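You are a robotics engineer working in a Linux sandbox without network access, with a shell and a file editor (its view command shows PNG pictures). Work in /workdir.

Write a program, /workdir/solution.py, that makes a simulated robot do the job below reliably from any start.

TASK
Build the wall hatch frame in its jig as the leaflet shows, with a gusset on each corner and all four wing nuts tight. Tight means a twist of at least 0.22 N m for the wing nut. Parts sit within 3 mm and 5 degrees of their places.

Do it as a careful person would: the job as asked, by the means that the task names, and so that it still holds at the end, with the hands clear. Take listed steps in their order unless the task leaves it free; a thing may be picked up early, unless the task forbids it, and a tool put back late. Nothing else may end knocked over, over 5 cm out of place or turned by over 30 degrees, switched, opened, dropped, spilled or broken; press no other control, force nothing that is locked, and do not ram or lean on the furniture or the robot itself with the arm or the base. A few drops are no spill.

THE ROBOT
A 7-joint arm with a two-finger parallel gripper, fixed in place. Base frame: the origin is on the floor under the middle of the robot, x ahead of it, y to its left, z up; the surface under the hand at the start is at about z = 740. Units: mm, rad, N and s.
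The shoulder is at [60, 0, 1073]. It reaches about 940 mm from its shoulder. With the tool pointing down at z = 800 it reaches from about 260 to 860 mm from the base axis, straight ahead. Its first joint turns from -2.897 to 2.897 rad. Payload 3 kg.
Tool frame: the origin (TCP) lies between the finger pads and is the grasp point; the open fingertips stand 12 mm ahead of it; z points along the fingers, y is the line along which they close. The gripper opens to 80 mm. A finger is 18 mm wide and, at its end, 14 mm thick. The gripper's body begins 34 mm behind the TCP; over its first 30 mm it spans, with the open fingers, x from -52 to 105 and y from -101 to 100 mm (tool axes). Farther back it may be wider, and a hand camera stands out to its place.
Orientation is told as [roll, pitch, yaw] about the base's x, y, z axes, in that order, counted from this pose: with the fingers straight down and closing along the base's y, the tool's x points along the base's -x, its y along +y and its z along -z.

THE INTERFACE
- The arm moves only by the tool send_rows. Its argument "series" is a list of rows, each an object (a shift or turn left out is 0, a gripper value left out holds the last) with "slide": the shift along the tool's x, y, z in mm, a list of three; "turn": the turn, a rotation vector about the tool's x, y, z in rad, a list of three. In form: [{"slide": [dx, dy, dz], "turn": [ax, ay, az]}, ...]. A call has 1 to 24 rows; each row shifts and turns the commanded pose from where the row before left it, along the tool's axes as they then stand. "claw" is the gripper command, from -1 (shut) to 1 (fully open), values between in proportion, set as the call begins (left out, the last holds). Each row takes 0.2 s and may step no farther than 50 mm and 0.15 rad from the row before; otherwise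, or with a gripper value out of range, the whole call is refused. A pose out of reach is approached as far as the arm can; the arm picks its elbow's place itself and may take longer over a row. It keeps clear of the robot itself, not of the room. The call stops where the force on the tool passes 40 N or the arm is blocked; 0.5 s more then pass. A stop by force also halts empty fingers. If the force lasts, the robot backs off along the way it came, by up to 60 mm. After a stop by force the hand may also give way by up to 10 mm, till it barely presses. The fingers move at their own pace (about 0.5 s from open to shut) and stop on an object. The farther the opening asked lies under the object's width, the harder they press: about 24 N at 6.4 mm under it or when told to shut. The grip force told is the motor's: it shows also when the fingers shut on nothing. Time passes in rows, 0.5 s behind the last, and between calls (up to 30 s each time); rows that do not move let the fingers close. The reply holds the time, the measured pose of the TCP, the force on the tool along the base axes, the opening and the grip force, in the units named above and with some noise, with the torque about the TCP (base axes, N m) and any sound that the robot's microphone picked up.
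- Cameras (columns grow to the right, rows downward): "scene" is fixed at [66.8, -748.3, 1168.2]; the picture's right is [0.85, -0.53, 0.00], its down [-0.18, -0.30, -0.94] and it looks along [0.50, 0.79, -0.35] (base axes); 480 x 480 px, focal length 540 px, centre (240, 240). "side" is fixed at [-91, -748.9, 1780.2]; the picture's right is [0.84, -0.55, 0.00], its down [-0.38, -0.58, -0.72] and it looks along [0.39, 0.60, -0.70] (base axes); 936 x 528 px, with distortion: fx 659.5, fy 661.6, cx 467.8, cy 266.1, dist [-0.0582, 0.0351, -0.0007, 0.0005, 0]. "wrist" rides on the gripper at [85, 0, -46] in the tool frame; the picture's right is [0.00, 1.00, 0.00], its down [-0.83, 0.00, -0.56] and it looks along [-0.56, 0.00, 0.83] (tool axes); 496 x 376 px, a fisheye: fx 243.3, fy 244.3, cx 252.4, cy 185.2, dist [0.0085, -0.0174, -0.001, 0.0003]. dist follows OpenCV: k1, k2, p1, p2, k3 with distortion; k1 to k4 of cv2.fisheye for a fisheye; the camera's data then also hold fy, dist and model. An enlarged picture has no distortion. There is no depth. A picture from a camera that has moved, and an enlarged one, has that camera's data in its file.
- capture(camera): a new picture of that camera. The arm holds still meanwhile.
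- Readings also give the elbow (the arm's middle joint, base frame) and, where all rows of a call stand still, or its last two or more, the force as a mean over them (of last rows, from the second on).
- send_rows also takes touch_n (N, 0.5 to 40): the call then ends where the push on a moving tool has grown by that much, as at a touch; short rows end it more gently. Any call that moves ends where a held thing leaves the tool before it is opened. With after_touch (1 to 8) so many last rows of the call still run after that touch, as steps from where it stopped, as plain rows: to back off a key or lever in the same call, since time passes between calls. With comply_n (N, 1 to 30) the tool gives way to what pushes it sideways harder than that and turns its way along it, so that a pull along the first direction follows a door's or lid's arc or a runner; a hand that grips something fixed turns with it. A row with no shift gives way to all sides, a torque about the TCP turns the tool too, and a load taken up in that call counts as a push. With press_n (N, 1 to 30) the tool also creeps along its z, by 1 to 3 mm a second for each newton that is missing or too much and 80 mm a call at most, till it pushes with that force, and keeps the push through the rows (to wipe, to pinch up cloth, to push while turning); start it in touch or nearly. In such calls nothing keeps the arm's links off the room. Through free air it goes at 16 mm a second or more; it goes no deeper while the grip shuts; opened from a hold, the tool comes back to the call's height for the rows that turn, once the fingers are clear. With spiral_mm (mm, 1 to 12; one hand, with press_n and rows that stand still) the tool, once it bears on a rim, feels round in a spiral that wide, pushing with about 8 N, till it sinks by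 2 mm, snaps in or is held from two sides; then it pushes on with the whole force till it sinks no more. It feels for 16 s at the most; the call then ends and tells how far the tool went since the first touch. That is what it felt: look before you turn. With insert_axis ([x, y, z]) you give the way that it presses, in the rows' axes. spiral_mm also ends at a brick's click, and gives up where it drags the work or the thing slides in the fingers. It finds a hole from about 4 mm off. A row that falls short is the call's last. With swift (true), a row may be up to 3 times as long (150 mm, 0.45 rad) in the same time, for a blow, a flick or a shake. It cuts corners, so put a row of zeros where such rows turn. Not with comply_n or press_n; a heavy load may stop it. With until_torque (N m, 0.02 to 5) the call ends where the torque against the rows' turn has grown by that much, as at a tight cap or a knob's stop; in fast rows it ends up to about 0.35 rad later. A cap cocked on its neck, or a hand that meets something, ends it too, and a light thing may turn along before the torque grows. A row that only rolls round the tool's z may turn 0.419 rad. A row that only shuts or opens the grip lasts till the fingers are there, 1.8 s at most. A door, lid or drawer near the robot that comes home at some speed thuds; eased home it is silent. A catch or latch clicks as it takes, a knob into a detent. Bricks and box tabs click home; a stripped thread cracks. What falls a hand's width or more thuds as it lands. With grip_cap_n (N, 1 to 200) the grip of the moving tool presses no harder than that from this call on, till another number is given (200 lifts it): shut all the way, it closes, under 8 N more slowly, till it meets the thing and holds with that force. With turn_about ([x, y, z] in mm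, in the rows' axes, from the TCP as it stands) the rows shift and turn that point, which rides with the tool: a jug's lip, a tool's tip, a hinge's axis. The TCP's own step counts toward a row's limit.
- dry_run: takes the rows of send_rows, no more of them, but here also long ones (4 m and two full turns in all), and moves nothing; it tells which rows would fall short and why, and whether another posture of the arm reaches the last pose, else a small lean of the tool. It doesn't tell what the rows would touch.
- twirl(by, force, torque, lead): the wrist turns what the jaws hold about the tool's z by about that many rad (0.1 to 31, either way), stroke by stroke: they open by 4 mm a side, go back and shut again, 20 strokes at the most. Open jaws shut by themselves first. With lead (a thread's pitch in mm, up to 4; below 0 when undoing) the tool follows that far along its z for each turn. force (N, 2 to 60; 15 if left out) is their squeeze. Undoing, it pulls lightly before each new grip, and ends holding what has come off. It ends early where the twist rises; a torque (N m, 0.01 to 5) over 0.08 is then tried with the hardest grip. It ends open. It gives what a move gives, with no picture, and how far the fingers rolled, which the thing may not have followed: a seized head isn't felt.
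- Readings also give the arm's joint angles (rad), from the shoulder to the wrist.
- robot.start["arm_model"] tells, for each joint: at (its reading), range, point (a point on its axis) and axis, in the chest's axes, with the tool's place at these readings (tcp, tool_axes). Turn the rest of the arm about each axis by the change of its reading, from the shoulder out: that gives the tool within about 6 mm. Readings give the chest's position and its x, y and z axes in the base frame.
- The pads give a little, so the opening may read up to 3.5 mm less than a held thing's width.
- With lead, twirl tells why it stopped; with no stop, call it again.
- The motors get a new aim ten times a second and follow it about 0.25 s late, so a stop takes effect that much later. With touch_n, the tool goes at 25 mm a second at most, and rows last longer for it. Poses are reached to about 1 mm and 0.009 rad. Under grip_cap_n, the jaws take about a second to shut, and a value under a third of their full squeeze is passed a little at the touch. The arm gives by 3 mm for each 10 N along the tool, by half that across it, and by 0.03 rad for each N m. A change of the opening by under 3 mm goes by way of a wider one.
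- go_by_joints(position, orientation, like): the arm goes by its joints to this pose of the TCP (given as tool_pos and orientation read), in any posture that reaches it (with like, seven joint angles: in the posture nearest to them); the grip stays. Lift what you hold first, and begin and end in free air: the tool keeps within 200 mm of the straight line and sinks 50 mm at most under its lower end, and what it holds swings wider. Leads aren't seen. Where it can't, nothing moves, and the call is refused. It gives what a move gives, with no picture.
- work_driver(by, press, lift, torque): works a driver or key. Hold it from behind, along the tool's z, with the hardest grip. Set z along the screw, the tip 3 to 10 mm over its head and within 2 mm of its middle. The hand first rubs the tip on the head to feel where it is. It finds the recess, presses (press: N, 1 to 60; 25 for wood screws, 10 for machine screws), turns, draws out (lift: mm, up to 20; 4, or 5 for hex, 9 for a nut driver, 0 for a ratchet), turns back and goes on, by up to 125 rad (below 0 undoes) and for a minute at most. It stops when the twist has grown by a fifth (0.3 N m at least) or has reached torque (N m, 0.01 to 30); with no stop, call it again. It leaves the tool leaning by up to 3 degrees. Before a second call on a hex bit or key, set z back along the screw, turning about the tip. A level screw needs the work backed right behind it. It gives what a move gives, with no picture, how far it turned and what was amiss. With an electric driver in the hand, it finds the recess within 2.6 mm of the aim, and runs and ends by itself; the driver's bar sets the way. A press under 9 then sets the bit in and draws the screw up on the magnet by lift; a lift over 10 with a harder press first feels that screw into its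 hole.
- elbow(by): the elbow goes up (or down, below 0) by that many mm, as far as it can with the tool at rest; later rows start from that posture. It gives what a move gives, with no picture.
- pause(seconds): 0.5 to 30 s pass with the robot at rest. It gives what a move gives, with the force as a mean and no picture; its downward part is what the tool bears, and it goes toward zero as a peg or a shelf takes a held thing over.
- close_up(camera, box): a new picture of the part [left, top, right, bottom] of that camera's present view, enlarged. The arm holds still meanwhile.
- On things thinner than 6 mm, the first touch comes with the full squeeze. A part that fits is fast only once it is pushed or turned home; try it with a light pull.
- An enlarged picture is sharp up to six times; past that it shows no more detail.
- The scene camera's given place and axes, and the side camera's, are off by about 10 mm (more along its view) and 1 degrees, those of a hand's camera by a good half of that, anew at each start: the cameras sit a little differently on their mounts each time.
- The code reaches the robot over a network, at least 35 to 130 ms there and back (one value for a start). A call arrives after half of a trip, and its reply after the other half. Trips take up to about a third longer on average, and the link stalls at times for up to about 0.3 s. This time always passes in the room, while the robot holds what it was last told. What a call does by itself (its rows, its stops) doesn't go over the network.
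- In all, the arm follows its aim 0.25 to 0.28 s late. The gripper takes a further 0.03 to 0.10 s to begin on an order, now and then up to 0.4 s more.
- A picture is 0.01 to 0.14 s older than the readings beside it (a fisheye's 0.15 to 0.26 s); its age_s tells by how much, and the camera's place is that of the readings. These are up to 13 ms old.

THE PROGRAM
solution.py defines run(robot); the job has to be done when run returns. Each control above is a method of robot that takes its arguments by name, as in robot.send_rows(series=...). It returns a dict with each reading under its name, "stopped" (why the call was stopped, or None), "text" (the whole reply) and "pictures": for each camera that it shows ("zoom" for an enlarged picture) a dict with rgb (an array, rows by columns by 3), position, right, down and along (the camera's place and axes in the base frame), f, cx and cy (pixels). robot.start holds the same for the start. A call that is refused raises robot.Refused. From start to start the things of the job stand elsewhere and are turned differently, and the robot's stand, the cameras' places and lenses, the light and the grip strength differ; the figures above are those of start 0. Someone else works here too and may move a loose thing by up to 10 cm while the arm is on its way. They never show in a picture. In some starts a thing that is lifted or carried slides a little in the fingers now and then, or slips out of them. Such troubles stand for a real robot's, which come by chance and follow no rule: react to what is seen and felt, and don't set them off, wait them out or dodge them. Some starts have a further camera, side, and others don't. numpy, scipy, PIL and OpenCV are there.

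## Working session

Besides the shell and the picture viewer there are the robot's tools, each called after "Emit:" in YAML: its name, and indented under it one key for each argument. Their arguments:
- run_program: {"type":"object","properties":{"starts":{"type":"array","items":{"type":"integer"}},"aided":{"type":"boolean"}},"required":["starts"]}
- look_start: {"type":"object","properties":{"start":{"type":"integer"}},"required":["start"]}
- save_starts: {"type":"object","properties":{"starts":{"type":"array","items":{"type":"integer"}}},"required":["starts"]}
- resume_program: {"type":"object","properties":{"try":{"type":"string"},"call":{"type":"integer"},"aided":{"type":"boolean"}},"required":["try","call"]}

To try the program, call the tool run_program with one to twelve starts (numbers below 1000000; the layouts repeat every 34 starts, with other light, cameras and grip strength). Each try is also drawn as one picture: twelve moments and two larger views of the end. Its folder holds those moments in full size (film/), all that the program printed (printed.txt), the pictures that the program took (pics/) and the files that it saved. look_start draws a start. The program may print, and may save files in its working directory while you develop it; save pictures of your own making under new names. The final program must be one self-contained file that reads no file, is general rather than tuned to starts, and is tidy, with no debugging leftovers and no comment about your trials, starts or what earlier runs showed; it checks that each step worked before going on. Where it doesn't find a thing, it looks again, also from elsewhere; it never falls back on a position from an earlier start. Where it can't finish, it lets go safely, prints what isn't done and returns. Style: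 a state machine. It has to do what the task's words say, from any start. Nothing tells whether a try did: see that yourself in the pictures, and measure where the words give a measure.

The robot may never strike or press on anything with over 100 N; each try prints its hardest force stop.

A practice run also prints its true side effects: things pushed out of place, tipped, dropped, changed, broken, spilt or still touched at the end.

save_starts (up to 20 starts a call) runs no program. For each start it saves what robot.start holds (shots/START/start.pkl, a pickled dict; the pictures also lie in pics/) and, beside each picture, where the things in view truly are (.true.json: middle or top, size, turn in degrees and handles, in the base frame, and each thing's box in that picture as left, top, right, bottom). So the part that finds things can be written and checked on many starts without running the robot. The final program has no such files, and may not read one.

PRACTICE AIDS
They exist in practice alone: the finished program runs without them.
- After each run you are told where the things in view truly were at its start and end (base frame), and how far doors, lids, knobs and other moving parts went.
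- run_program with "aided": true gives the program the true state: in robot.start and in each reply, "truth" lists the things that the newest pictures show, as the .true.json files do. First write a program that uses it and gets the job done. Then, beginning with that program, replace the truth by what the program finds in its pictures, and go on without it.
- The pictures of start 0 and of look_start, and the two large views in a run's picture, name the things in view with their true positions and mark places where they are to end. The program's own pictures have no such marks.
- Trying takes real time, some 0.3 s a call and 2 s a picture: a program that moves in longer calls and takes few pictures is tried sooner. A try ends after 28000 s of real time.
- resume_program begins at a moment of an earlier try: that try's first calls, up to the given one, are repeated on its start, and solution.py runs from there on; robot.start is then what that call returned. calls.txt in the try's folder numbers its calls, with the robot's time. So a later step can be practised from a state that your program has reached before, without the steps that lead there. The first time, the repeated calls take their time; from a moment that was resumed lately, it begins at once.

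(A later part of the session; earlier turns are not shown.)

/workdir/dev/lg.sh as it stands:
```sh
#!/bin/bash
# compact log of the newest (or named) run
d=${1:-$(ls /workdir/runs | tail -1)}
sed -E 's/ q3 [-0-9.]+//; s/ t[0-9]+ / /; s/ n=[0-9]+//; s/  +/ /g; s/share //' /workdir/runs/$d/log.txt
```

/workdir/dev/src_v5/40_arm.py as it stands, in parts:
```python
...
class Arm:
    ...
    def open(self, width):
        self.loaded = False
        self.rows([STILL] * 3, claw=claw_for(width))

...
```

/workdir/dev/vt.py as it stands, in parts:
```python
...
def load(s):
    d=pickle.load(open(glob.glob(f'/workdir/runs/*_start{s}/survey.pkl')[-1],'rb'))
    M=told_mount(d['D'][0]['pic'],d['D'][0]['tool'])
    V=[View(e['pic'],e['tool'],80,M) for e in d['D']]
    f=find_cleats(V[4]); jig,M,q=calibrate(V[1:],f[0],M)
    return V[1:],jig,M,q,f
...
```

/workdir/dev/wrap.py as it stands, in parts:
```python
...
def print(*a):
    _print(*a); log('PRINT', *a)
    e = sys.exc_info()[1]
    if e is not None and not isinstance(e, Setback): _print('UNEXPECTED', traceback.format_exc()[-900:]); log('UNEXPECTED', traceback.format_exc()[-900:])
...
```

View /workdir/runs/039_start25/film.png

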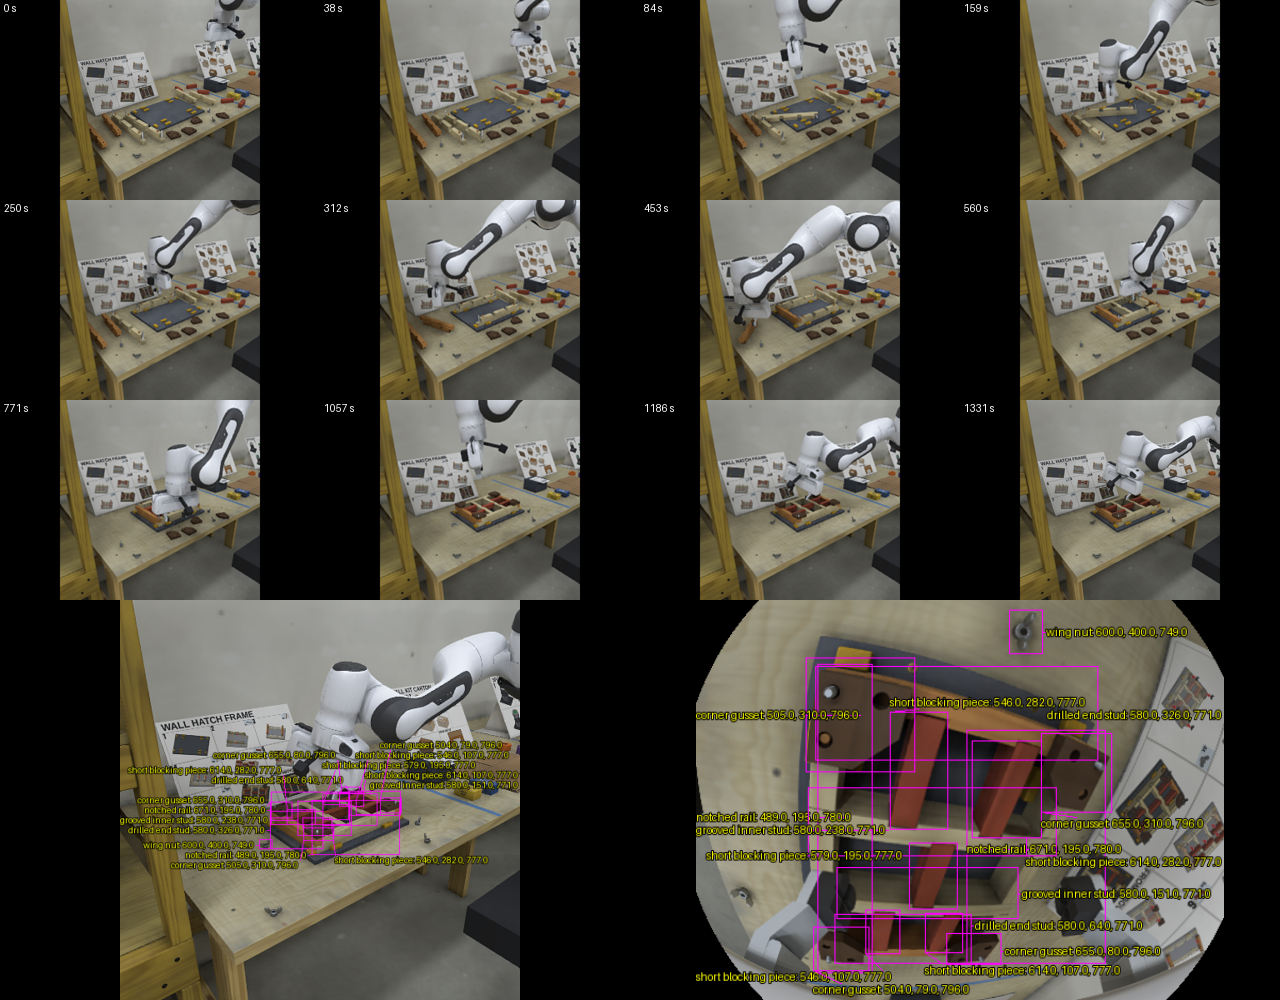

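```bash
cd /workdir/dev; ./lg.sh 039_start25 | awk '/^181: /{p=1} p' | cut -c1-260 | head -14;  ./lg.sh 039_start25 | awk '/^182: /{p=1} p' | cut -c1-260 | head -10; cat > q1.py <<'E'
import pickle
d=pickle.load(open('/workdir/runs/039_start25/dev.pkl','rb'))
for n,name,kw,r in d['calls']:
    if 533<=n<=548 and name!='close_up': print(n,name,r['tool_pos'],r['orientation'],r['joint angles'],r['elbow'],r['stopped'])
E
python3 q1.py; sed -n 1,80p src/10_base.py
```

```text
181: search @542 
 543 claw=1 [-80.7 -30.7 133.7] o[.262 .071 .325] F[-.2 -.3 .7] M[-.01 .02 -.02] w80.3 {'out of reach, approached as far as the arm can': 'row 10 (row 10: joint 7 at its end (1 is at the shoulder); short by 11.0 mm and 0.14 rad)'}
 544 claw=1 [-80.9 -30.9 134.0] o[.260 .070 .334] F[.2 .6 .5] M[.02 -.03 -.05] w80.3 {'out of reach, approached as far as the arm can': 'row 1 (row 1: joint 7 at its end (1 is at the shoulder); short by 11.0 mm and 0.122 rad)'}
 546 claw=1 [-80.8 -30.9 134.1] o[.262 .070 .334] F[-.1 -.4 -.4] M[.02 -.02 -.01] w80.3 {'out of reach, approached as far as the arm can': 'row 1 (row 1: joint 7 at its end (1 is at the shoulder); short by 7.0 mm and 0.07 rad)'}
 548 claw=1 [-80.8 -30.9 134.1] o[.262 .070 .334] F[-.9 -.8 .4] M[-.02 .04 -.01] w80.3 {'out of reach, approached as far as the arm can': 'row 1 (row 1: joint 7 at its end (1 is at the shoulder); short by 4.0 mm and 0.052 rad)'}
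 550 claw=1 [-80.8 -30.9 134.1] o[.262 .070 .334] F[.4 .2 1.0] M[-.03 -.02 .03] w80.3 {'out of reach, approached as far as the arm can': 'row 1 (row 1: joint 7 at its end (1 is at the shoulder); short by 6.0 mm and 0.052 rad)'}
 552 claw=1 [-80.8 -30.9 134.1] o[.262 .070 .334] F[-.7 .1 .2] M[-.01 -.01 .01] w80.3 {'out of reach, approached as far as the arm can': 'row 1 (row 1: joint 7 at its end (1 is at the shoulder); short by 11.0 mm and 0.052 rad)'}
 554 claw=1 [-80.8 -30.9 134.1] o[.262 .070 .334] F[-.7 1.1 1.4] M[-.01 -.01 .01] w80.3 {'out of reach, approached as far as the arm can': 'row 1 (row 1: joint 7 at its end (1 is at the shoulder); short by 21.0 mm and 0.052 rad)'}
 556 claw=1 [-80.8 -30.9 134.1] o[.262 .070 .334] F[.7 .4 -.4] M[.00 -.06 .01] w80.3 {'out of reach, approached as far as the arm can': 'row 1 (row 1: joint 7 at its end (1 is at the shoulder); short by 20.0 mm and 0.052 rad)'}
 558 claw=1 [-80.8 -30.9 134.1] o[.262 .070 .334] F[-.5 -.1 -.1] M[.02 .03 .02] w80.3 {'out of reach, approached as far as the arm can': 'row 1 (row 1: joint 7 at its end (1 is at the shoulder); short by 9.0 mm and 0.052 rad)'}
 560 [-80.8 -30.9 134.1] o[.262 .070 .334] F[.0 .0 .1] M[.00 .02 .02] w80.3 
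 562 [-80.8 -30.9 134.1] o[.262 .070 .334] F[.1 .1 .1] M[.01 .01 .01] w80.3 
 564 [-80.8 -30.9 134.1] o[.262 .070 .334] F[.1 .3 .1] M[-.03 .02 .01] w80.3 
 stray wing nut [-1 -76 41] y3.01 p-0.93 r-2.98 m0.42 odd v561
182: search @595 
 596 claw=1 [-81.3 -31.0 134.0] o[.262 .070 .334] F[-.7 -.2 .0] M[.01 .00 .01] w80.3 {'out of reach, approached as far as the arm can': 'row 1 (row 1: joint 7 at its end (1 is at the shoulder); short by 6.0 mm and 0.052 rad)'}
 598 claw=1 [-81.3 -31.0 134.0] o[.262 .070 .334] F[-.1 .5 .0] M[-.02 -.01 -.01] w80.3 {'out of reach, approached as far as the arm can': 'row 1 (row 1: joint 7 at its end (1 is at the shoulder); short by 7.0 mm and 0.07 rad)'}
 600 claw=1 [-81.3 -31.0 134.0] o[.262 .070 .334] F[-.4 -.3 .0] M[.00 .03 .00] w80.3 {'out of reach, approached as far as the arm can': 'row 1 (row 1: joint 7 at its end (1 is at the shoulder); short by 4.0 mm and 0.052 rad)'}
 602 claw=1 [-81.3 -31.0 134.0] o[.262 .070 .334] F[.3 .2 .5] M[-.02 .03 .00] w80.3 {'out of reach, approached as far as the arm can': 'row 1 (row 1: joint 7 at its end (1 is at the shoulder); short by 6.0 mm and 0.052 rad)'}
 604 claw=1 [-81.3 -31.0 134.0] o[.262 .070 .334] F[.4 .1 .0] M[-.02 .00 -.01] w80.3 {'out of reach, approached as far as the arm can': 'row 1 (row 1: joint 7 at its end (1 is at the shoulder); short by 13.0 mm and 0.052 rad)'}
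 606 claw=1 [-81.3 -31.0 134.0] o[.262 .070 .334] F[-.7 -.2 .5] M[-.01 .04 .02] w80.3 {'out of reach, approached as far as the arm can': 'row 1 (row 1: joint 7 at its end (1 is at the shoulder); short by 22.0 mm and 0.052 rad)'}
 608 claw=1 [-80.3 -31.6 135.2] o[.262 .070 .334] F[-.4 .3 .4] M[-.03 .01 .00] w80.3 {'out of reach, approached as far as the arm can': 'row 1 (row 1: joint 7 at its end (1 is at the shoulder); short by 21.0 mm and 0.052 rad)'}
 610 claw=1 [-80.3 -31.5 135.3] o[.262 .070 .334] F[-.7 -.5 .1] M[.04 .00 .02] w80.3 {'out of reach, approached as far as the arm can': 'row 1 (row 1: joint 7 at its end (1 is at the shoulder); short by 11.0 mm and 0.052 rad)'}
 612 [-80.9 -31.1 133.0] o[.262 .070 .334] F[-.1 -.1 -.0] M[-.03 .04 -.01] w80.3 
534 send_rows [538.5, 401.5, 878.0] [0.251, 0.03, -2.43] [-0.089, 0.754, 0.958, 1.876, -1.038, 1.052, -2.466] [317.9, 44.4, 1272.0] None
535 send_rows [570.3, 404.6, 839.4] [0.316, 0.007, -1.732] [-0.126, 0.864, 0.927, 1.874, -1.309, 0.876, -3.032] [337.6, 30.1, 1238.9] None
537 send_rows [571.3, 402.8, 771.2] [0.31, -0.002, -1.714] [-0.049, 0.976, 0.815, 1.819, -1.408, 0.815, -2.986] [354.4, 47.3, 1203.9] None
538 send_rows [571.8, 402.6, 764.4] [0.312, -0.002, -1.714] [-0.04, 0.986, 0.803, 1.81, -1.419, 0.81, -2.981] [355.8, 47.6, 1198.7] stopped in row 6: the force on the tool changed by as much as was asked; the commanded pose now lies on the row's line, as far along as the tool got
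539 send_rows [572.1, 402.9, 764.1] [0.314, 0.0, -1.714] [-0.038, 0.988, 0.801, 1.808, -1.421, 0.808, -2.978] [355.4, 48.6, 1199.0] None
540 send_rows [596.5, 398.9, 767.1] [0.313, -0.002, -1.714] [-0.04, 1.011, 0.796, 1.747, -1.393, 0.813, -3.044] [358.3, 49.7, 1191.3] None
541 send_rows [596.5, 398.9, 767.1] [0.313, -0.002, -1.714] [-0.04, 1.011, 0.796, 1.747, -1.393, 0.813, -3.044] [358.3, 49.7, 1191.3] None
542 send_rows [595.9, 399.3, 816.4] [0.311, -0.002, -1.714] [-0.084, 0.916, 0.855, 1.796, -1.309, 0.846, -3.091] [348.5, 38.5, 1221.7] None
543 send_rows [549.4, 275.7, 885.7] [0.262, 0.071, -1.245] [-0.888, 1.374, 1.496, 2.239, -1.658, 1.196, -3.641] [319.9, -187.6, 1129.0] None
544 send_rows [549.2, 275.9, 886.0] [0.26, 0.07, -1.236] [-0.876, 1.253, 1.452, 2.238, -1.587, 1.089, -3.648] [319.0, -181.4, 1160.5] None
546 send_rows [549.2, 275.8, 886.1] [0.262, 0.07, -1.236] [-0.878, 1.253, 1.454, 2.238, -1.587, 1.089, -3.648] [319.0, -181.4, 1160.5] None
548 send_rows [549.2, 275.8, 886.1] [0.262, 0.07, -1.236] [-0.878, 1.253, 1.454, 2.238, -1.587, 1.089, -3.648] [319.0, -181.4, 1160.5] None
"""Builds the wall hatch frame in its jig.  Lengths are in mm, angles in rad; poses are 4 x 4 matrices."""
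import contextlib
import copy
import itertools
import operator
from itertools import islice

import cv2
import numpy as np
from numpy.linalg import inv, norm
from scipy.spatial.transform import Rotation

PI = np.pi
UP = np.array([0., 0., 1.])
SIGNS = (-1, 1)
first, second = operator.itemgetter(0), operator.itemgetter(1)


# ---------------------------------------------------------------- poses

def pose(at=(0, 0, 0), turn=(0, 0, 0)):
    T = np.eye(4)
    T[:3, :3] = Rotation.from_rotvec(turn).as_matrix()
    T[:3, 3] = at
    return T


def flat(x, y, z, yaw=0.):
    return pose((x, y, z), (0, 0, yaw))


def carry(T, points):
    return np.asarray(points, float) @ T[:3, :3].T + T[:3, 3]


def shifted(T, by):
    return pose(by) @ T


def turn_of(T):
    return Rotation.from_matrix(T[:3, :3]).as_rotvec()


def yaw_of(T):
    return np.arctan2(T[1, 0], T[0, 0])


def roll_of(T):
    return np.arctan2(T[2, 1], T[2, 2])


def wrap(angle, period=2 * PI):
    return (angle + period / 2) % period - period / 2


def unit(v):
    return v / (norm(v, axis=-1, keepdims=True) + 1e-12)


FINGERS_DOWN = np.diag([-1., 1., -1., 1.])


def tool_pose(at, yaw, pitch=0., roll=0.):
    T = pose(at)
    T[:3, :3] = Rotation.from_euler('xyz', [roll, pitch, yaw]).as_matrix()
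    return T @ FINGERS_DOWN


def tool_angles(T):
    """Yaw, pitch and roll of a tool pose."""
    return Rotation.from_matrix((T @ FINGERS_DOWN)[:3, :3]).as_euler('xyz')[::-1]


def robust_step(J, r, weight, scale, sigma, offset=0.):
    """Least-squares step that cancels the residuals r; those far beyond `scale` count little.
    The unknowns, now at `offset`, are expected within `sigma` of zero."""
    prior = 1 / np.square(sigma)
    x = np.zeros(J.shape[1])
    for _ in range(5):
        w = weight / (1 + ((r + J @ x) / scale) ** 2)
```

```bash
cd /workdir/dev; ./lg.sh 039_start30 | awk '/^96: /{p=1} p' | grep -v "claw=1 \[" | cut -c1-200 | head -90
```

```text
96: approach @243 block [291.4 295.5 -12.0] -> [-330.0 130.0 -12.0] PARK grip [-28.6 .0 20.9] w19 [.00 .00 .75 .00 .00] open 35 cost 6.7
 244 claw=-0.125 [133.1 66.9 100.6] o[.000 .508 2.581] F[-.2 .0 -.5] M[-.03 -.01 .02] w35.4 
 245 claw=-0.125 [299.6 271.3 90.7] o[.002 .751 -1.252] F[-.5 -1.0 .1] M[-.01 -.05 .00] w35.4 
 246 claw=-0.125 [299.4 271.2 90.7] o[.002 .751 -1.254] F[.2 .4 .1] M[.01 .01 -.01] w35.4 
 fit block view 247 0.90 moved [.49 -.66 -.00] [.000 -.000 .001] at [291.90 296.20 -12.00] 1.886
97: grasp @247 
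 248 touch_n=4 [299.4 268.0 32.4] o[.003 .745 -1.259] F[.1 -.1 -.2] M[.01 -.03 .00] w35.4 
 249 [299.4 268.0 32.5] o[.003 .745 -1.257] F[1.3 .2 -.7] M[-.02 .00 .01] w35.4 {'out of reach, approached as far as the arm can': 'row 1 (row 1: joint 2, 7 at its end (1 is at the shoulder); short by
 250 [299.4 268.0 32.5] o[.003 .745 -1.259] F[.0 .1 -.1] M[-.02 .00 .02] w35.4 
 251 [299.4 268.0 32.5] o[.003 .745 -1.259] F[-.1 -.0 -.2] M[-.04 .00 -.02] w35.4 
 252 touch_n=4 [298.8 267.6 26.5] o[.002 .745 -1.266] F[.7 -.2 .2] M[.00 -.01 -.04] w35.4 {'out of reach, approached as far as the arm can': 'row 2 (row 2: joint 2, 7 at its end (1 is at the shoulder)
 253 [298.9 266.6 24.6] o[.003 .745 -1.266] F[.5 .5 .3] M[-.01 -.04 .01] w35.4 {'out of reach, approached as far as the arm can': 'row 1 (row 1: joint 2, 7 at its end (1 is at the shoulder); short by 
 254 [298.4 265.8 21.1] o[.003 .745 -1.266] F[-.4 -.3 .2] M[.00 .02 -.01] w35.4 {'out of reach, approached as far as the arm can': 'row 1 (row 1: joint 2, 7 at its end (1 is at the shoulder); short by
 255 [297.9 266.0 17.9] o[.003 .745 -1.266] F[.0 -1.1 -.3] M[-.01 .00 .00] w35.4 {'out of reach, approached as far as the arm can': 'row 1 (row 1: joint 2, 7 at its end (1 is at the shoulder); short b
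 256 [297.8 265.8 16.2] o[.003 .745 -1.266] F[-.1 -.5 .6] M[.01 -.02 .03] w35.4 {'out of reach, approached as far as the arm can': 'row 1 (row 1: joint 2, 7 at its end (1 is at the shoulder); short by
 257 [297.8 265.9 15.0] o[.010 .749 -1.268] F[-.5 .2 -.3] M[.04 .05 .02] w35.4 {'out of reach, approached as far as the arm can': 'row 1 (row 1: joint 2, 7 at its end (1 is at the shoulder); short by 
 258 [297.6 265.8 13.4] o[.009 .747 -1.267] F[-.5 -.8 -.6] M[-.03 .00 -.04] w35.4 {'out of reach, approached as far as the arm can': 'row 1 (row 1: joint 2, 7 at its end (1 is at the shoulder); short 
 259 [297.8 265.8 13.5] o[.009 .747 -1.267] F[.3 .2 .3] M[-.03 .02 -.01] w35.4 {'out of reach, approached as far as the arm can': 'row 1 (row 1: joint 2, 7 at its end (1 is at the shoulder); short by 
 260 [297.3 264.8 12.4] o[.009 .749 -1.268] F[-1.0 -.6 .8] M[-.03 .00 .00] w35.4 {'out of reach, approached as far as the arm can': 'row 1 (row 1: joint 2, 7 at its end (1 is at the shoulder); short b
 261 [297.0 265.0 12.5] o[.016 .742 -1.262] F[-1.3 .5 .2] M[.01 .03 -.02] w35.4 {'out of reach, approached as far as the arm can': 'row 1 (row 1: joint 2, 7 at its end (1 is at the shoulder); short by
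 262 claw=-1 [297.4 264.9 12.5] o[.016 .742 -1.262] F[-.1 .2 .1] M[.01 .03 .00] w18.5 
98: bring @262 
 263 [-330.4 100.0 94.2] o[-.004 .742 -1.573] F[.1 -.1 -.1] M[.00 .01 -.02] w18.5 
 264 [-330.6 99.2 37.5] o[-.004 .742 -1.573] F[-.2 .1 -.2] M[.01 -.03 -.01] w18.5 
99: set_down @264 
 hand 0.74 moved [.46 .00 .00] [-.000 .000 .000] view 265
 266 touch_n=3 [-330.5 97.8 22.6] o[-.003 .745 -1.573] F[-.1 -.3 .9] M[.05 -.07 -.02] w18.5 
 267 touch_n=3 [-329.3 97.6 15.5] o[-.003 .745 -1.573] F[.1 -.1 2.9] M[.12 -.09 .00] w18.3 row 7: TOUCH 
 268 claw=-0.125 [-328.7 98.4 14.3] o[-.003 .745 -1.575] F[-.0 .4 .6] M[-.02 -.02 -.01] w35.3 
 269 [-328.4 97.8 74.2] o[-.002 .737 -1.573] F[.2 -.2 .1] M[.01 .00 .02] w35.3 
 fit block view 270 0.43 moved [-.08 3.41 -.00] [-.000 .000 -.058] at [-333.41 129.92 -12.00] 1.513
100: search @270 
 288 [-208.9 -12.3 266.5] o[-.007 -.075 1.998] F[.2 .5 -.1] M[.00 .00 .04] w79.7 
 290 [-68.7 1.8 280.7] o[.000 .012 1.759] F[.5 .1 -.1] M[-.02 .00 .04] w79.7 
 292 [-247.8 -159.5 307.4] o[.002 .312 2.204] F[-.1 -.1 .0] M[.02 -.03 .01] w79.7 
 stray block [-310 128 -2] y1.53 p0.02 r1.59 m0.59 flat v289
 cpu 22
101: choose @293 
102: approach @293 block [-322.7 128.8 -2.5] -> [-313.0 100.0 -2.5] PARK grip [-.0 5.5 13.0] w26 [.00 .00 .00 .00 .00] open 42 cost 0.5
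 294 claw=0.05 [-302.3 87.6 117.0] o[.000 .045 -1.957] F[.2 -.0 -.1] M[.01 .00 .01] w41.7 
 295 go_by_joints position=[261.8, 682.2, 869.0] orientation=[0.0, 0.04499999999999993, -2.742] like=[np.float64(1.2895224274449815), 1.244, 0, 1.468, 0, 1.293, np.float64(-2.251662879734605)] [-303.1
 296 claw=0.05 [-307.9 129.0 87.5] o[.002 -.000 -1.613] F[-.1 .1 .1] M[.02 -.02 -.04] w41.7 
 297 go_by_joints position=[287.1, 715.4, 839.5] orientation=[0.0020000000000000018, 2.220446049250313e-16, -2.3979999999999997] like=[np.float64(1.2637487672641277), 0.977, 0, 1.25, 0, 1.012, np.floa
 fit block view 298 0.88 moved [.74 -.00 -.79] [.000 -.011 .000] at [-323.44 129.55 -2.50] 1.521
103: grasp @298 
 299 touch_n=4 [-310.1 128.4 31.8] o[-.000 -.000 -1.622] F[-.5 .7 -.5] M[.04 .05 .00] w41.7 row 8: TOUCH 
PRINT grasp: the hand touched something on its way down to the block
104: recover @299 
 300 [-310.2 128.5 32.2] o[-.000 -.000 -1.622] F[.1 -.2 .1] M[-.03 -.04 .02] w41.7 
 301 [-310.4 127.6 82.4] o[-.000 -.000 -1.622] F[-.1 -.1 -.2] M[.00 .00 .02] w41.7 
105: search @301 
 319 [-205.0 -15.0 265.6] o[.000 -.070 1.996] F[.1 .3 -.2] M[-.01 .01 .00] w79.9 
 321 [-71.1 4.4 280.2] o[.000 .009 1.754] F[-.1 -.0 -.0] M[.02 .01 -.02] w79.9 
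 323 [-246.0 -159.7 305.4] o[.003 .311 2.206] F[-.4 -.3 .1] M[-.02 .00 .00] w79.9 
 stray block [-310 129 -2] y1.53 p-0.00 r-1.55 m0.72 flat v320
 cpu 21
106: choose @324 
107: approach @324 block [-297.4 128.1 -2.5] -> [-330.0 143.0 -2.5] PARK grip [.0 -5.5 13.0] w26 [.00 .00 .00 .00 .00] open 42 cost 0.5
 325 claw=0.05 [-296.4 65.4 135.9] o[.003 .068 1.673] F[.3 .4 .1] M[.01 .02 -.01] w41.7 
 326 go_by_joints position=[250.3, 662.3, 887.9] orientation=[0.003000000000000058, 0.06800000000000006, 0.8879999999999999] like=[np.float64(1.2848191160421778), 0.679, 0, 1.562, 0, 0.983, np.float64
 327 claw=0.05 [-308.4 127.3 87.6] o[.004 -.002 1.528] F[.3 .2 -.3] M[.04 .00 -.04] w41.7 
 fit block view 328 0.90 moved [.70 .00 .38] [.000 .003 -.000] at [-297.74 128.77 -2.50] 1.522
108: grasp @328 
 329 touch_n=4 [-312.8 130.6 26.1] o[.002 .002 1.520] F[.1 -1.6 1.0] M[.00 .02 .02] w41.7 row 10: TOUCH 
PRINT grasp: the hand touched something on its way down to the block
109: recover @329 
 330 [-312.8 130.6 26.1] o[.002 .002 1.520] F[-.4 -.1 -.0] M[-.02 -.03 .01] w41.7 
 331 [-313.3 130.2 75.7] o[.002 .002 1.520] F[-.1 .0 -.0] M[.01 .01 .02] w41.7 
110: search @331 
 348 [-208.5 -10.3 266.6] o[.002 -.073 1.994] F[-.1 .3 -.3] M[-.03 .00 .01] w79.3 
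 350 [-69.9 6.0 279.8] o[.002 .016 1.755] F[-.1 -.2 -.1] M[-.02 -.02 -.02] w79.3 
 352 [-246.8 -159.9 307.0] o[.002 .305 2.199] F[-.3 .2 -.3] M[.00 .02 -.03] w79.3 
 stray block [-310 129 -3] y1.52 p-0.00 r-1.55 m0.70 flat v349
 cpu 21
111: choose @353 
112: approach @353 block [-297.5 128.2 -2.5] -> [-330.0 143.0 -2.5] PARK grip [-27.0 -5.5 13.0] w26 [.00 .00 .00 .00 .00] open 42 cost 1.9
 354 claw=0.05 [-296.9 42.3 137.2] o[-.004 .072 1.679] F[.0 .3 -.3] M[.02 .01 .00] w41.7 
 355 go_by_joints position=[233.6, 646.3, 889.2] orientation=[-0.003999999999999948, 0.07199999999999984, 0.8940000000000001] like=[np.float64(1.3030686132622133), 0.616, 0, 1.662, 0, 0.942, np.float6
 356 claw=0.05 [-312.2 101.2 90.0] o[-.002 -.002 1.525] F[.5 .6 -.1] M[.04 -.01 -.04] w41.7 
 fit block view 357 0.84 moved [-.25 .00 .16] [-.000 .001 -.000] at [-297.69 128.00 -2.50] 1.523
113: grasp @357 
 358 touch_n=4 [-312.0 101.3 20.5] o[-.002 -.002 1.527] F[-.1 .1 .1] M[.02 .00 -.01] w41.7 
 359 [-311.8 102.1 23.2] o[.003 .005 1.516] F[.2 .1 .2] M[-.02 -.02 .03] w41.7 
 360 touch_n=4 [-311.3 102.3 3.6] o[-.002 -.002 1.527] F[-.1 .1 -.3] M[.00 -.01 -.01] w41.7 
 361 claw=-1 [-311.3 102.3 3.6] o[-.002 -.002 1.525] F[-.0 -.1 -.2] M[-.03 -.01 .00] w25.1 
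114: bring @361 
 362 [-310.8 102.0 78.7] o[-.002 -.002 1.525] F[-.0 -.0 .3] M[.01 -.01 -.01] w25.1 
 363 [-304.5 130.5 25.9] o[-.004 -.003 3.134] F[-.5 -.2 -.0] M[-.03 .03 .01] w25.1 
115: set_down @363 
 364 touch_n=3 [-304.8 130.1 21.2] o[.002 -.002 -3.138] F[.0 -.5 .5] M[.01 .05 .01] w25.1 row 3: TOUCH 
```

```bash
cd /workdir/dev; export OMP_NUM_THREADS=1 OPENBLAS_NUM_THREADS=1; ./lg.sh 039_start30 | awk '/^115: /{p=1} p' | grep -v "claw=1 \[" | grep -v "^ [0-9]* \[-[0-9.]* [-0-9.]* [23][0-9][0-9]\.[0-9]\]" | cut -c1-170 | head -120; cat rv.py | head -40; ls ../runs/039_start30/film
```

```text
115: set_down @363 
 364 touch_n=3 [-304.8 130.1 21.2] o[.002 -.002 -3.138] F[.0 -.5 .5] M[.01 .05 .01] w25.1 row 3: TOUCH 
 365 touch_n=3 [-304.3 129.2 12.8] o[.000 -.002 -3.138] F[-.2 -.2 -.6] M[.00 .00 .02] w25.1 row 7: TOUCH 
 366 claw=0.05 [-304.2 129.4 14.1] o[.002 -.002 -3.138] F[.1 -.1 -.2] M[-.01 -.01 -.01] w42.3 
 367 [-303.0 130.1 74.8] o[.002 -.002 -3.138] F[-.2 .1 .1] M[-.02 .00 .00] w42.3 
116: search @367 
 stray block [-331 129 -3] y-3.13 p-0.00 r-1.60 m0.74 flat v385
 cpu 22
117: choose @389 
118: approach @389 block [-331.3 142.2 -2.5] -> [-331.5 160.4 -12.0] TIP grip [.0 -15.7 23.3] w0 [.00] open 30 cost 1.0
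 390 claw=-0.242 [-275.2 -64.8 232.5] o[-.121 .209 2.524] F[.2 .2 -.7] M[-.01 -.03 .00] w30.0 
 391 go_by_joints position=[173.2, 555.2, 984.5] orientation=[-0.12100000000000011, 0.20900000000000007, 1.7390000000000003] like=[np.float64(1.421158711752746), 0.253, 0
 392 claw=-0.242 [-332.3 117.9 88.6] o[-.345 .005 -3.133] F[.3 .5 -.3] M[-.03 .01 -.02] w30.0 
 fit block view 393 0.75 moved [.01 .00 .81] [.000 -.002 -.000] at [-331.33 141.43 -2.50] -3.131
119: tip_up @393 
 394 touch_n=4 [-330.6 118.6 27.3] o[-.349 -.002 -3.133] F[-.1 .2 .0] M[-.03 -.04 .01] w30.0 row 8: TOUCH 
PRINT tip_up: the hand touched something on its way down to the block
120: recover @394 
 395 [-330.7 118.6 27.5] o[-.349 -.002 -3.133] F[-.2 .1 -.3] M[-.01 .03 -.03] w30.0 
 396 [-330.6 119.5 77.0] o[-.349 -.002 -3.133] F[.0 -.2 -.3] M[-.03 -.01 .00] w30.0 
121: search @396 
 stray block [-331 128 -2] y0.00 p-0.00 r1.60 m0.72 flat v414
 cpu 22
122: choose @418 
123: approach @418 block [-330.7 141.4 -2.5] -> [-330.8 159.6 -12.0] TIP grip [-.0 15.7 23.3] w0 [.00] open 30 cost 1.0
 419 claw=-0.242 [-277.1 -70.0 232.9] o[-.113 .210 2.525] F[.2 .1 -.1] M[-.02 .03 .05] w30.2 
 420 claw=-0.242 [-329.7 118.8 88.4] o[-.346 .003 3.141] F[-.5 .6 -.2] M[-.01 .01 -.02] w30.2 
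 fit block view 421 0.76 moved [-.60 -.00 -.30] [.000 .003 .000] at [-331.32 141.73 -2.50] 0.007
124: tip_up @421 
 422 touch_n=4 [-332.0 119.3 22.5] o[-.347 .004 -3.133] F[-.5 -.8 .3] M[.08 -.03 .00] w30.2 
 423 [-330.9 118.0 20.5] o[-.340 -.002 -3.133] F[.0 -.3 -.1] M[.02 -.04 .02] w30.2 
 424 touch_n=2.5 [-330.7 118.3 19.5] o[-.344 -.004 -3.133] F[.3 -.7 -.3] M[.01 .01 .00] w30.2 row 3: TOUCH 
 425 [-331.2 118.1 17.6] o[-.346 -.004 -3.133] F[.0 -.0 .3] M[.05 .00 .01] w30.2 
 426 [-331.3 155.3 37.4] o[-.349 -.005 -3.135] F[.1 -2.0 .5] M[.13 -.03 -.07] w30.2 
 427 [-331.3 155.3 37.4] o[-.349 -.005 -3.135] F[.1 -1.3 .6] M[.13 .00 -.09] w30.2 
 428 [-332.1 155.0 86.6] o[-.346 -.003 -3.133] F[-.2 -.1 -.1] M[-.01 -.03 .03] w30.2 
125: search @428 
 stray block [-332 140 -3] y0.01 p0.00 r-1.54 m0.63 flat v446
 cpu 20
126: choose @450 
127: approach @450 block [-331.4 127.2 -2.5] -> [-339.2 139.2 -2.5] PARK grip [.0 -5.5 13.0] w26 [.00 .00 .00 .00 .00] open 42 cost 1.5
 451 claw=0.05 [-283.0 -40.7 218.2] o[.003 .188 2.590] F[.5 .5 .1] M[.01 .02 -.02] w41.9 
 452 go_by_joints position=[184.7, 577.8, 970.2] orientation=[0.0030000000000000027, 0.18799999999999994, 1.8050000000000002] like=[np.float64(1.37897349064323), 0.351, 0
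 453 claw=0.05 [-330.3 140.7 87.1] o[.002 .004 -3.128] F[.2 .4 -.1] M[-.01 .02 -.02] w41.9 
 fit block view 454 0.84 moved [.18 .00 -.46] [.000 .003 -.000] at [-331.26 126.72 -2.50] 0.010
128: grasp @454 
 455 touch_n=4 [-330.8 140.5 74.3] o[.002 .004 -3.128] F[1.6 -.3 -.4] M[-.01 .01 .02] w41.9 row 3: TOUCH 
PRINT grasp: the hand touched something on its way down to the block
129: recover @455 
 456 [-330.8 140.5 74.3] o[.002 .004 -3.128] F[.0 .1 -.0] M[.03 -.01 .02] w41.9 
 457 [-332.1 140.0 124.7] o[.002 .004 -3.128] F[-.1 -.1 .2] M[.00 -.02 .04] w41.9 
130: search @457 
 stray block [-332 140 -3] y-3.13 p-0.01 r1.54 m0.64 flat v475
 cpu 19
131: choose @479 
132: approach @479 block [-331.6 126.7 -2.5] -> [-339.2 139.2 -2.5] PARK grip [-.0 11.5 13.0] w26 [.00 6.00 .00 -.30 .00] open 50 cost 3.1
 480 claw=0.251 [-281.6 -37.7 218.9] o[.002 .185 2.466] F[.1 .4 .2] M[.03 .00 -.02] w50.1 
 481 claw=0.251 [-331.6 137.1 88.4] o[.002 .002 2.857] F[.2 .4 -.2] M[.01 .01 -.01] w50.1 
 482 go_by_joints position=[276.1, 737.9, 840.4] orientation=[0.0020000000000000018, 0.0020000000000000018, 2.072] like=[np.float64(1.2859049290584026), 1.004, 0, 1.115, 
 fit block view 483 0.87 moved [1.00 -.00 .15] [.000 .001 .000] at [-332.56 126.82 -2.50] -3.126
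133: grasp @483 
 484 touch_n=4 [-331.8 139.1 22.6] o[.002 .002 2.855] F[.1 -.3 -.2] M[-.01 .02 .01] w50.1 
 485 touch_n=4 [-333.0 139.5 8.7] o[.002 .002 2.855] F[.1 .0 -.4] M[.01 .07 .02] w50.1 
 486 claw=-1 [-333.3 139.3 8.5] o[.002 .002 2.856] F[-.2 .1 .0] M[-.02 .00 .00] w25.3 
134: bring @486 
 487 [-334.2 139.6 43.4] o[-.002 -.002 2.857] F[-.1 -.5 .2] M[-.02 -.01 .03] w25.3 
 488 [-329.7 130.4 32.2] o[-.001 .000 .788] F[.1 .1 -.2] M[-.03 -.03 -.03] w25.3 
135: set_down @488 
 489 touch_n=3 [-328.7 129.7 17.6] o[-.001 .000 .785] F[-.0 .5 .0] M[.00 -.02 .00] w25.3 
 490 touch_n=3 [-328.9 129.8 10.6] o[-.000 -.002 .787] F[-.5 .9 .8] M[.09 .00 .04] w25.3 row 6: TOUCH 
 491 claw=0.05 [-328.7 130.1 10.8] o[-.000 -.002 .787] F[-.7 -1.0 .3] M[.05 -.02 .03] w42.2 
 492 [-328.7 131.0 70.6] o[-.000 .000 .785] F[-.2 -.1 .1] M[.02 -.01 .02] w42.2 
136: search @492 
 stray block [-330 130 -3] y0.74 p-0.01 r-1.54 m0.78 flat v510
 cpu 20
137: choose @514 
138: approach @514 block [-321.4 120.5 -2.5] -> [-330.0 143.0 -2.5] PARK grip [.0 -5.5 13.0] w26 [.00 .00 .00 .00 .00] open 42 cost 0.5
 515 claw=0.05 [-308.6 54.8 144.0] o[-.003 .080 1.122] F[.3 .3 .3] M[.01 .00 .02] w41.7 
 516 claw=0.05 [-330.2 130.1 87.5] o[-.000 .004 .743] F[-.2 -.3 .4] M[.03 .02 .01] w41.7 
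 fit block view 517 0.83 moved [-.26 .00 -.50] [-.000 -.012 .000] at [-321.27 119.96 -2.50] 0.757
139: grasp @517 
 518 touch_n=4 [-329.9 128.5 24.0] o[-.000 .000 .757] F[-.1 .1 -.1] M[.03 -.02 .01] w41.7 
 519 [-330.8 129.3 23.1] o[-.000 .000 .757] F[.0 .0 -.0] M[-.01 .01 -.01] w41.7 
 520 touch_n=4 [-330.5 129.4 11.2] o[.003 -.002 .759] F[.4 -.5 .1] M[.01 -.01 -.01] w41.7 row 4: TOUCH 
PRINT grasp: the hand touched something on its way down to the block
140: recover @520 
 521 [-330.2 129.4 11.6] o[.002 .000 .758] F[-.1 .1 .3] M[-.01 -.02 .03] w41.7 
 522 [-329.5 128.6 60.8] o[-.000 .000 .758] F[-.0 -.4 -.1] M[.00 -.03 -.03] w41.7 
141: search @522 
 stray block [-330 130 -3] y-2.40 p0.01 r1.53 m0.73 flat v540
 cpu 21
142: choose @544 
143: approach @544 block [-321.5 120.8 -2.5] -> [-330.0 143.0 -2.5] PARK grip [27.0 5.5 13.0] w26 [.00 .00 .00 .00 .00] open 42 cost 1.9
 545 claw=0.05 [-304.8 -1.5 178.8] o[.004 .133 1.361] F[.4 .4 .3] M[.02 .02 .01] w41.8 
 546 go_by_joints position=[197.0, 620.9, 930.8] orientation=[0.004000000000000059, 0.13300000000000023, 0.5759999999999998] like=[np.float64(1.3314806587493062), 0.469, 
 547 claw=0.05 [-350.5 112.0 87.4] o[.002 -.003 .743] F[.2 .1 -.1] M[.04 .02 .05] w41.8 
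 fit block view 548 0.84 moved [.20 -.00 -.79] [-.000 .009 .000] at [-321.15 120.08 -2.50] -2.386
144: grasp @548 
 549 touch_n=4 [-349.7 110.2 23.0] o[-.000 .001 .758] F[.3 -.1 .3] M[-.04 -.03 .00] w41.8 
 550 touch_n=4 [-349.3 111.5 3.1] o[-.000 .001 .758] F[.1 -.1 -.3] M[.00 -.01 .02] w41.8 
 551 claw=-1 [-349.3 111.5 3.0] o[-.000 .001 .758] F[-.2 .0 .1] M[.03 .00 .03] w25.4 
145: bring @551 
 552 [-304.3 113.4 67.7] o[.004 .002 3.134] F[-.3 -.2 -.1] M[.00 -.03 .00] w25.4 
 553 [-303.4 131.1 23.7] o[.002 .002 -3.140] F[.1 .1 -.7] M[.04 .00 .04] w25.4 
146: set_down @553 
 554 touch_n=3 [-304.0 129.1 13.6] o[.002 .002 -3.140] F[.0 .2 -.2] M[.00 -.02 .00] w25.4 
 555 touch_n=3 [-303.9 130.0 2.9] o[.000 -.002 -3.140] F[.7 .0 -.3] M[.03 .00 .02] w25.4 row 10: TOUCH 
 556 claw=0.05 [-303.0 129.4 2.8] o[.000 -.002 3.134] F[-.3 -.1 .5] M[.01 .01 .03] w42.1 
 557 [-304.3 128.2 61.8] o[.000 -.002 3.134] F[-.3 -.1 .2] M[-.02 .01 -.01] w42.1 
147: search @557 
 559 go_by_joints position=[288.7, 711.7, 832.8] orientation=[0.0, -0.0020000000000000018, 2.349] like=[np.float64(1.259538071279884), 0.953, 0, 1.276, 0, 0.969, np.float
 stray block [-330 130 -3] y0.00 p0.00 r1.60 m0.76 flat v577
 cpu 22
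148: choose @581 
149: approach @581 block [-330.4 143.2 -2.5] -> [-330.4 161.4 -12.0] TIP grip [-.0 15.7 23.3] w0 [.00] open 30 cost 1.0
 582 claw=-0.242 [-275.4 -64.2 232.4] o[-.117 .210 2.516] F[.2 .6 -.1] M[.02 .01 .01] w30.1 
 583 go_by_joints position=[173.5, 555.8, 984.4] orientation=[-0.11699999999999999, 0.20999999999999974, 1.731] like=[np.float64(1.4196697409549983), 0.248, 0, 1.958, 0, 
 584 claw=-0.242 [-330.6 119.2 87.5] o[-.348 .004 -3.140] F[.2 .5 -.2] M[-.01 -.04 -.03] w30.1 
 fit block view 585 0.79 moved [.28 -.00 .54] [.000 .000 -.000] at [-330.09 142.68 -2.50] 0.002
150: tip_up @585 
"""rv.py RUN n n ... : the views of these calls with the fits drawn"""
import pickle,glob,time,json,sys,io,zlib
exec(''.join(open(f).read() for f in sorted(glob.glob('/workdir/dev/src/*.py'))))
from PIL import Image
np.set_printoptions(suppress=True,linewidth=200,precision=3)
KN={k.name:k for k in (*KINDS,LEAFLET)}
class Run:
    def __init__(s,name):
        s.dir=f'/workdir/runs/{name}'; s.d=pickle.load(open(s.dir+'/dev.pkl','rb'))
        pics=sorted(glob.glob(s.dir+'/pics/*_zoom.png'),key=lambda f:int(f.split('/')[-1].split('_')[0]))[-len(s.d['views']):]
        s.views={v['n']:(v,p) for v,p in zip(s.d['views'],pics)}
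    def view(s,n,mount=None):
        v,p=s.views[n]; V=View(dict(rgb=np.array(Image.open(p).convert('RGB')),f=v['f'],cx=v['c'][0],cy=v['c'][1]),v['tool'],v['width'],v['mount'] if mount is None else mount); V.n=n; return V
    def job(s,k=None):
        class U(pickle.Unpickler):
            def persistent_load(u,p): return {'k':lambda:KN[p[1]],'r':lambda:None,'n':lambda:None,'c':lambda:globals()[p[1]]}[p[0]]()
        j=Job.__new__(Job); j.__dict__.update(U(io.BytesIO(zlib.decompress(s.d['last'] if k is None else s.d['ck'][k][2]))).load()); return j
    def job_at(s,n): return s.job(max(i for i,c in enumerate(s.d['ck']) if c[0]<n))
def draw(v,items,scale=1,gain=1.3,dim=True):
    im=cv2.resize(np.clip((v.image-12)[...,::-1]*gain,0,255).astype(np.uint8),None,fx=scale,fy=scale,interpolation=cv2.INTER_CUBIC)
    if dim: m=cv2.resize(v.free,None,fx=scale,fy=scale)==0; im[m]=im[m]*0.75
    for (sh,T),col in zip(items,itertools.cycle([(0,255,0),(255,0,255),(255,255,0)])):
        P=carry(T,sh.outline(carry(inv(T),v.eye))[0])
        for u in (v.pixels(P)+.5)*scale-.5:
            if abs(u).max()<5000: cv2.circle(im,tuple(np.round(u*8).astype(int)),8,col,-1,cv2.LINE_AA,3)
    cv2.putText(im,str(getattr(v,'n','')),(4,14),0,.5,(0,255,255),1)
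    return im
def sheet(ims,cols=3,out='/workdir/dev/m.png'):
    ims=ims+[np.zeros_like(ims[0])]*(-len(ims)%min(cols,len(ims))); cols=min(cols,len(ims))
    cv2.imwrite(out,np.vstack([np.hstack(ims[i:i+cols]) for i in range(0,len(ims),cols)]))
if __name__=='__main__':
    R=Run(sys.argv[1]); ns=[int(a) for a in sys.argv[2:]]
    sheet([draw(R.view(n),[(KN[k].shape,T) for m,k,T in R.d['fits'] if m==n and k in KN][-3:]) for n in ns],3 if len(ns)!=4 else 2)
00_0s.png
01_74s.png
02_129s.png
03_205s.png
04_324s.png
05_544s.png
06_749s.png
07_993s.png
08_1232s.png
09_1532s.png
10_1885s.png
11_2226s.png
```

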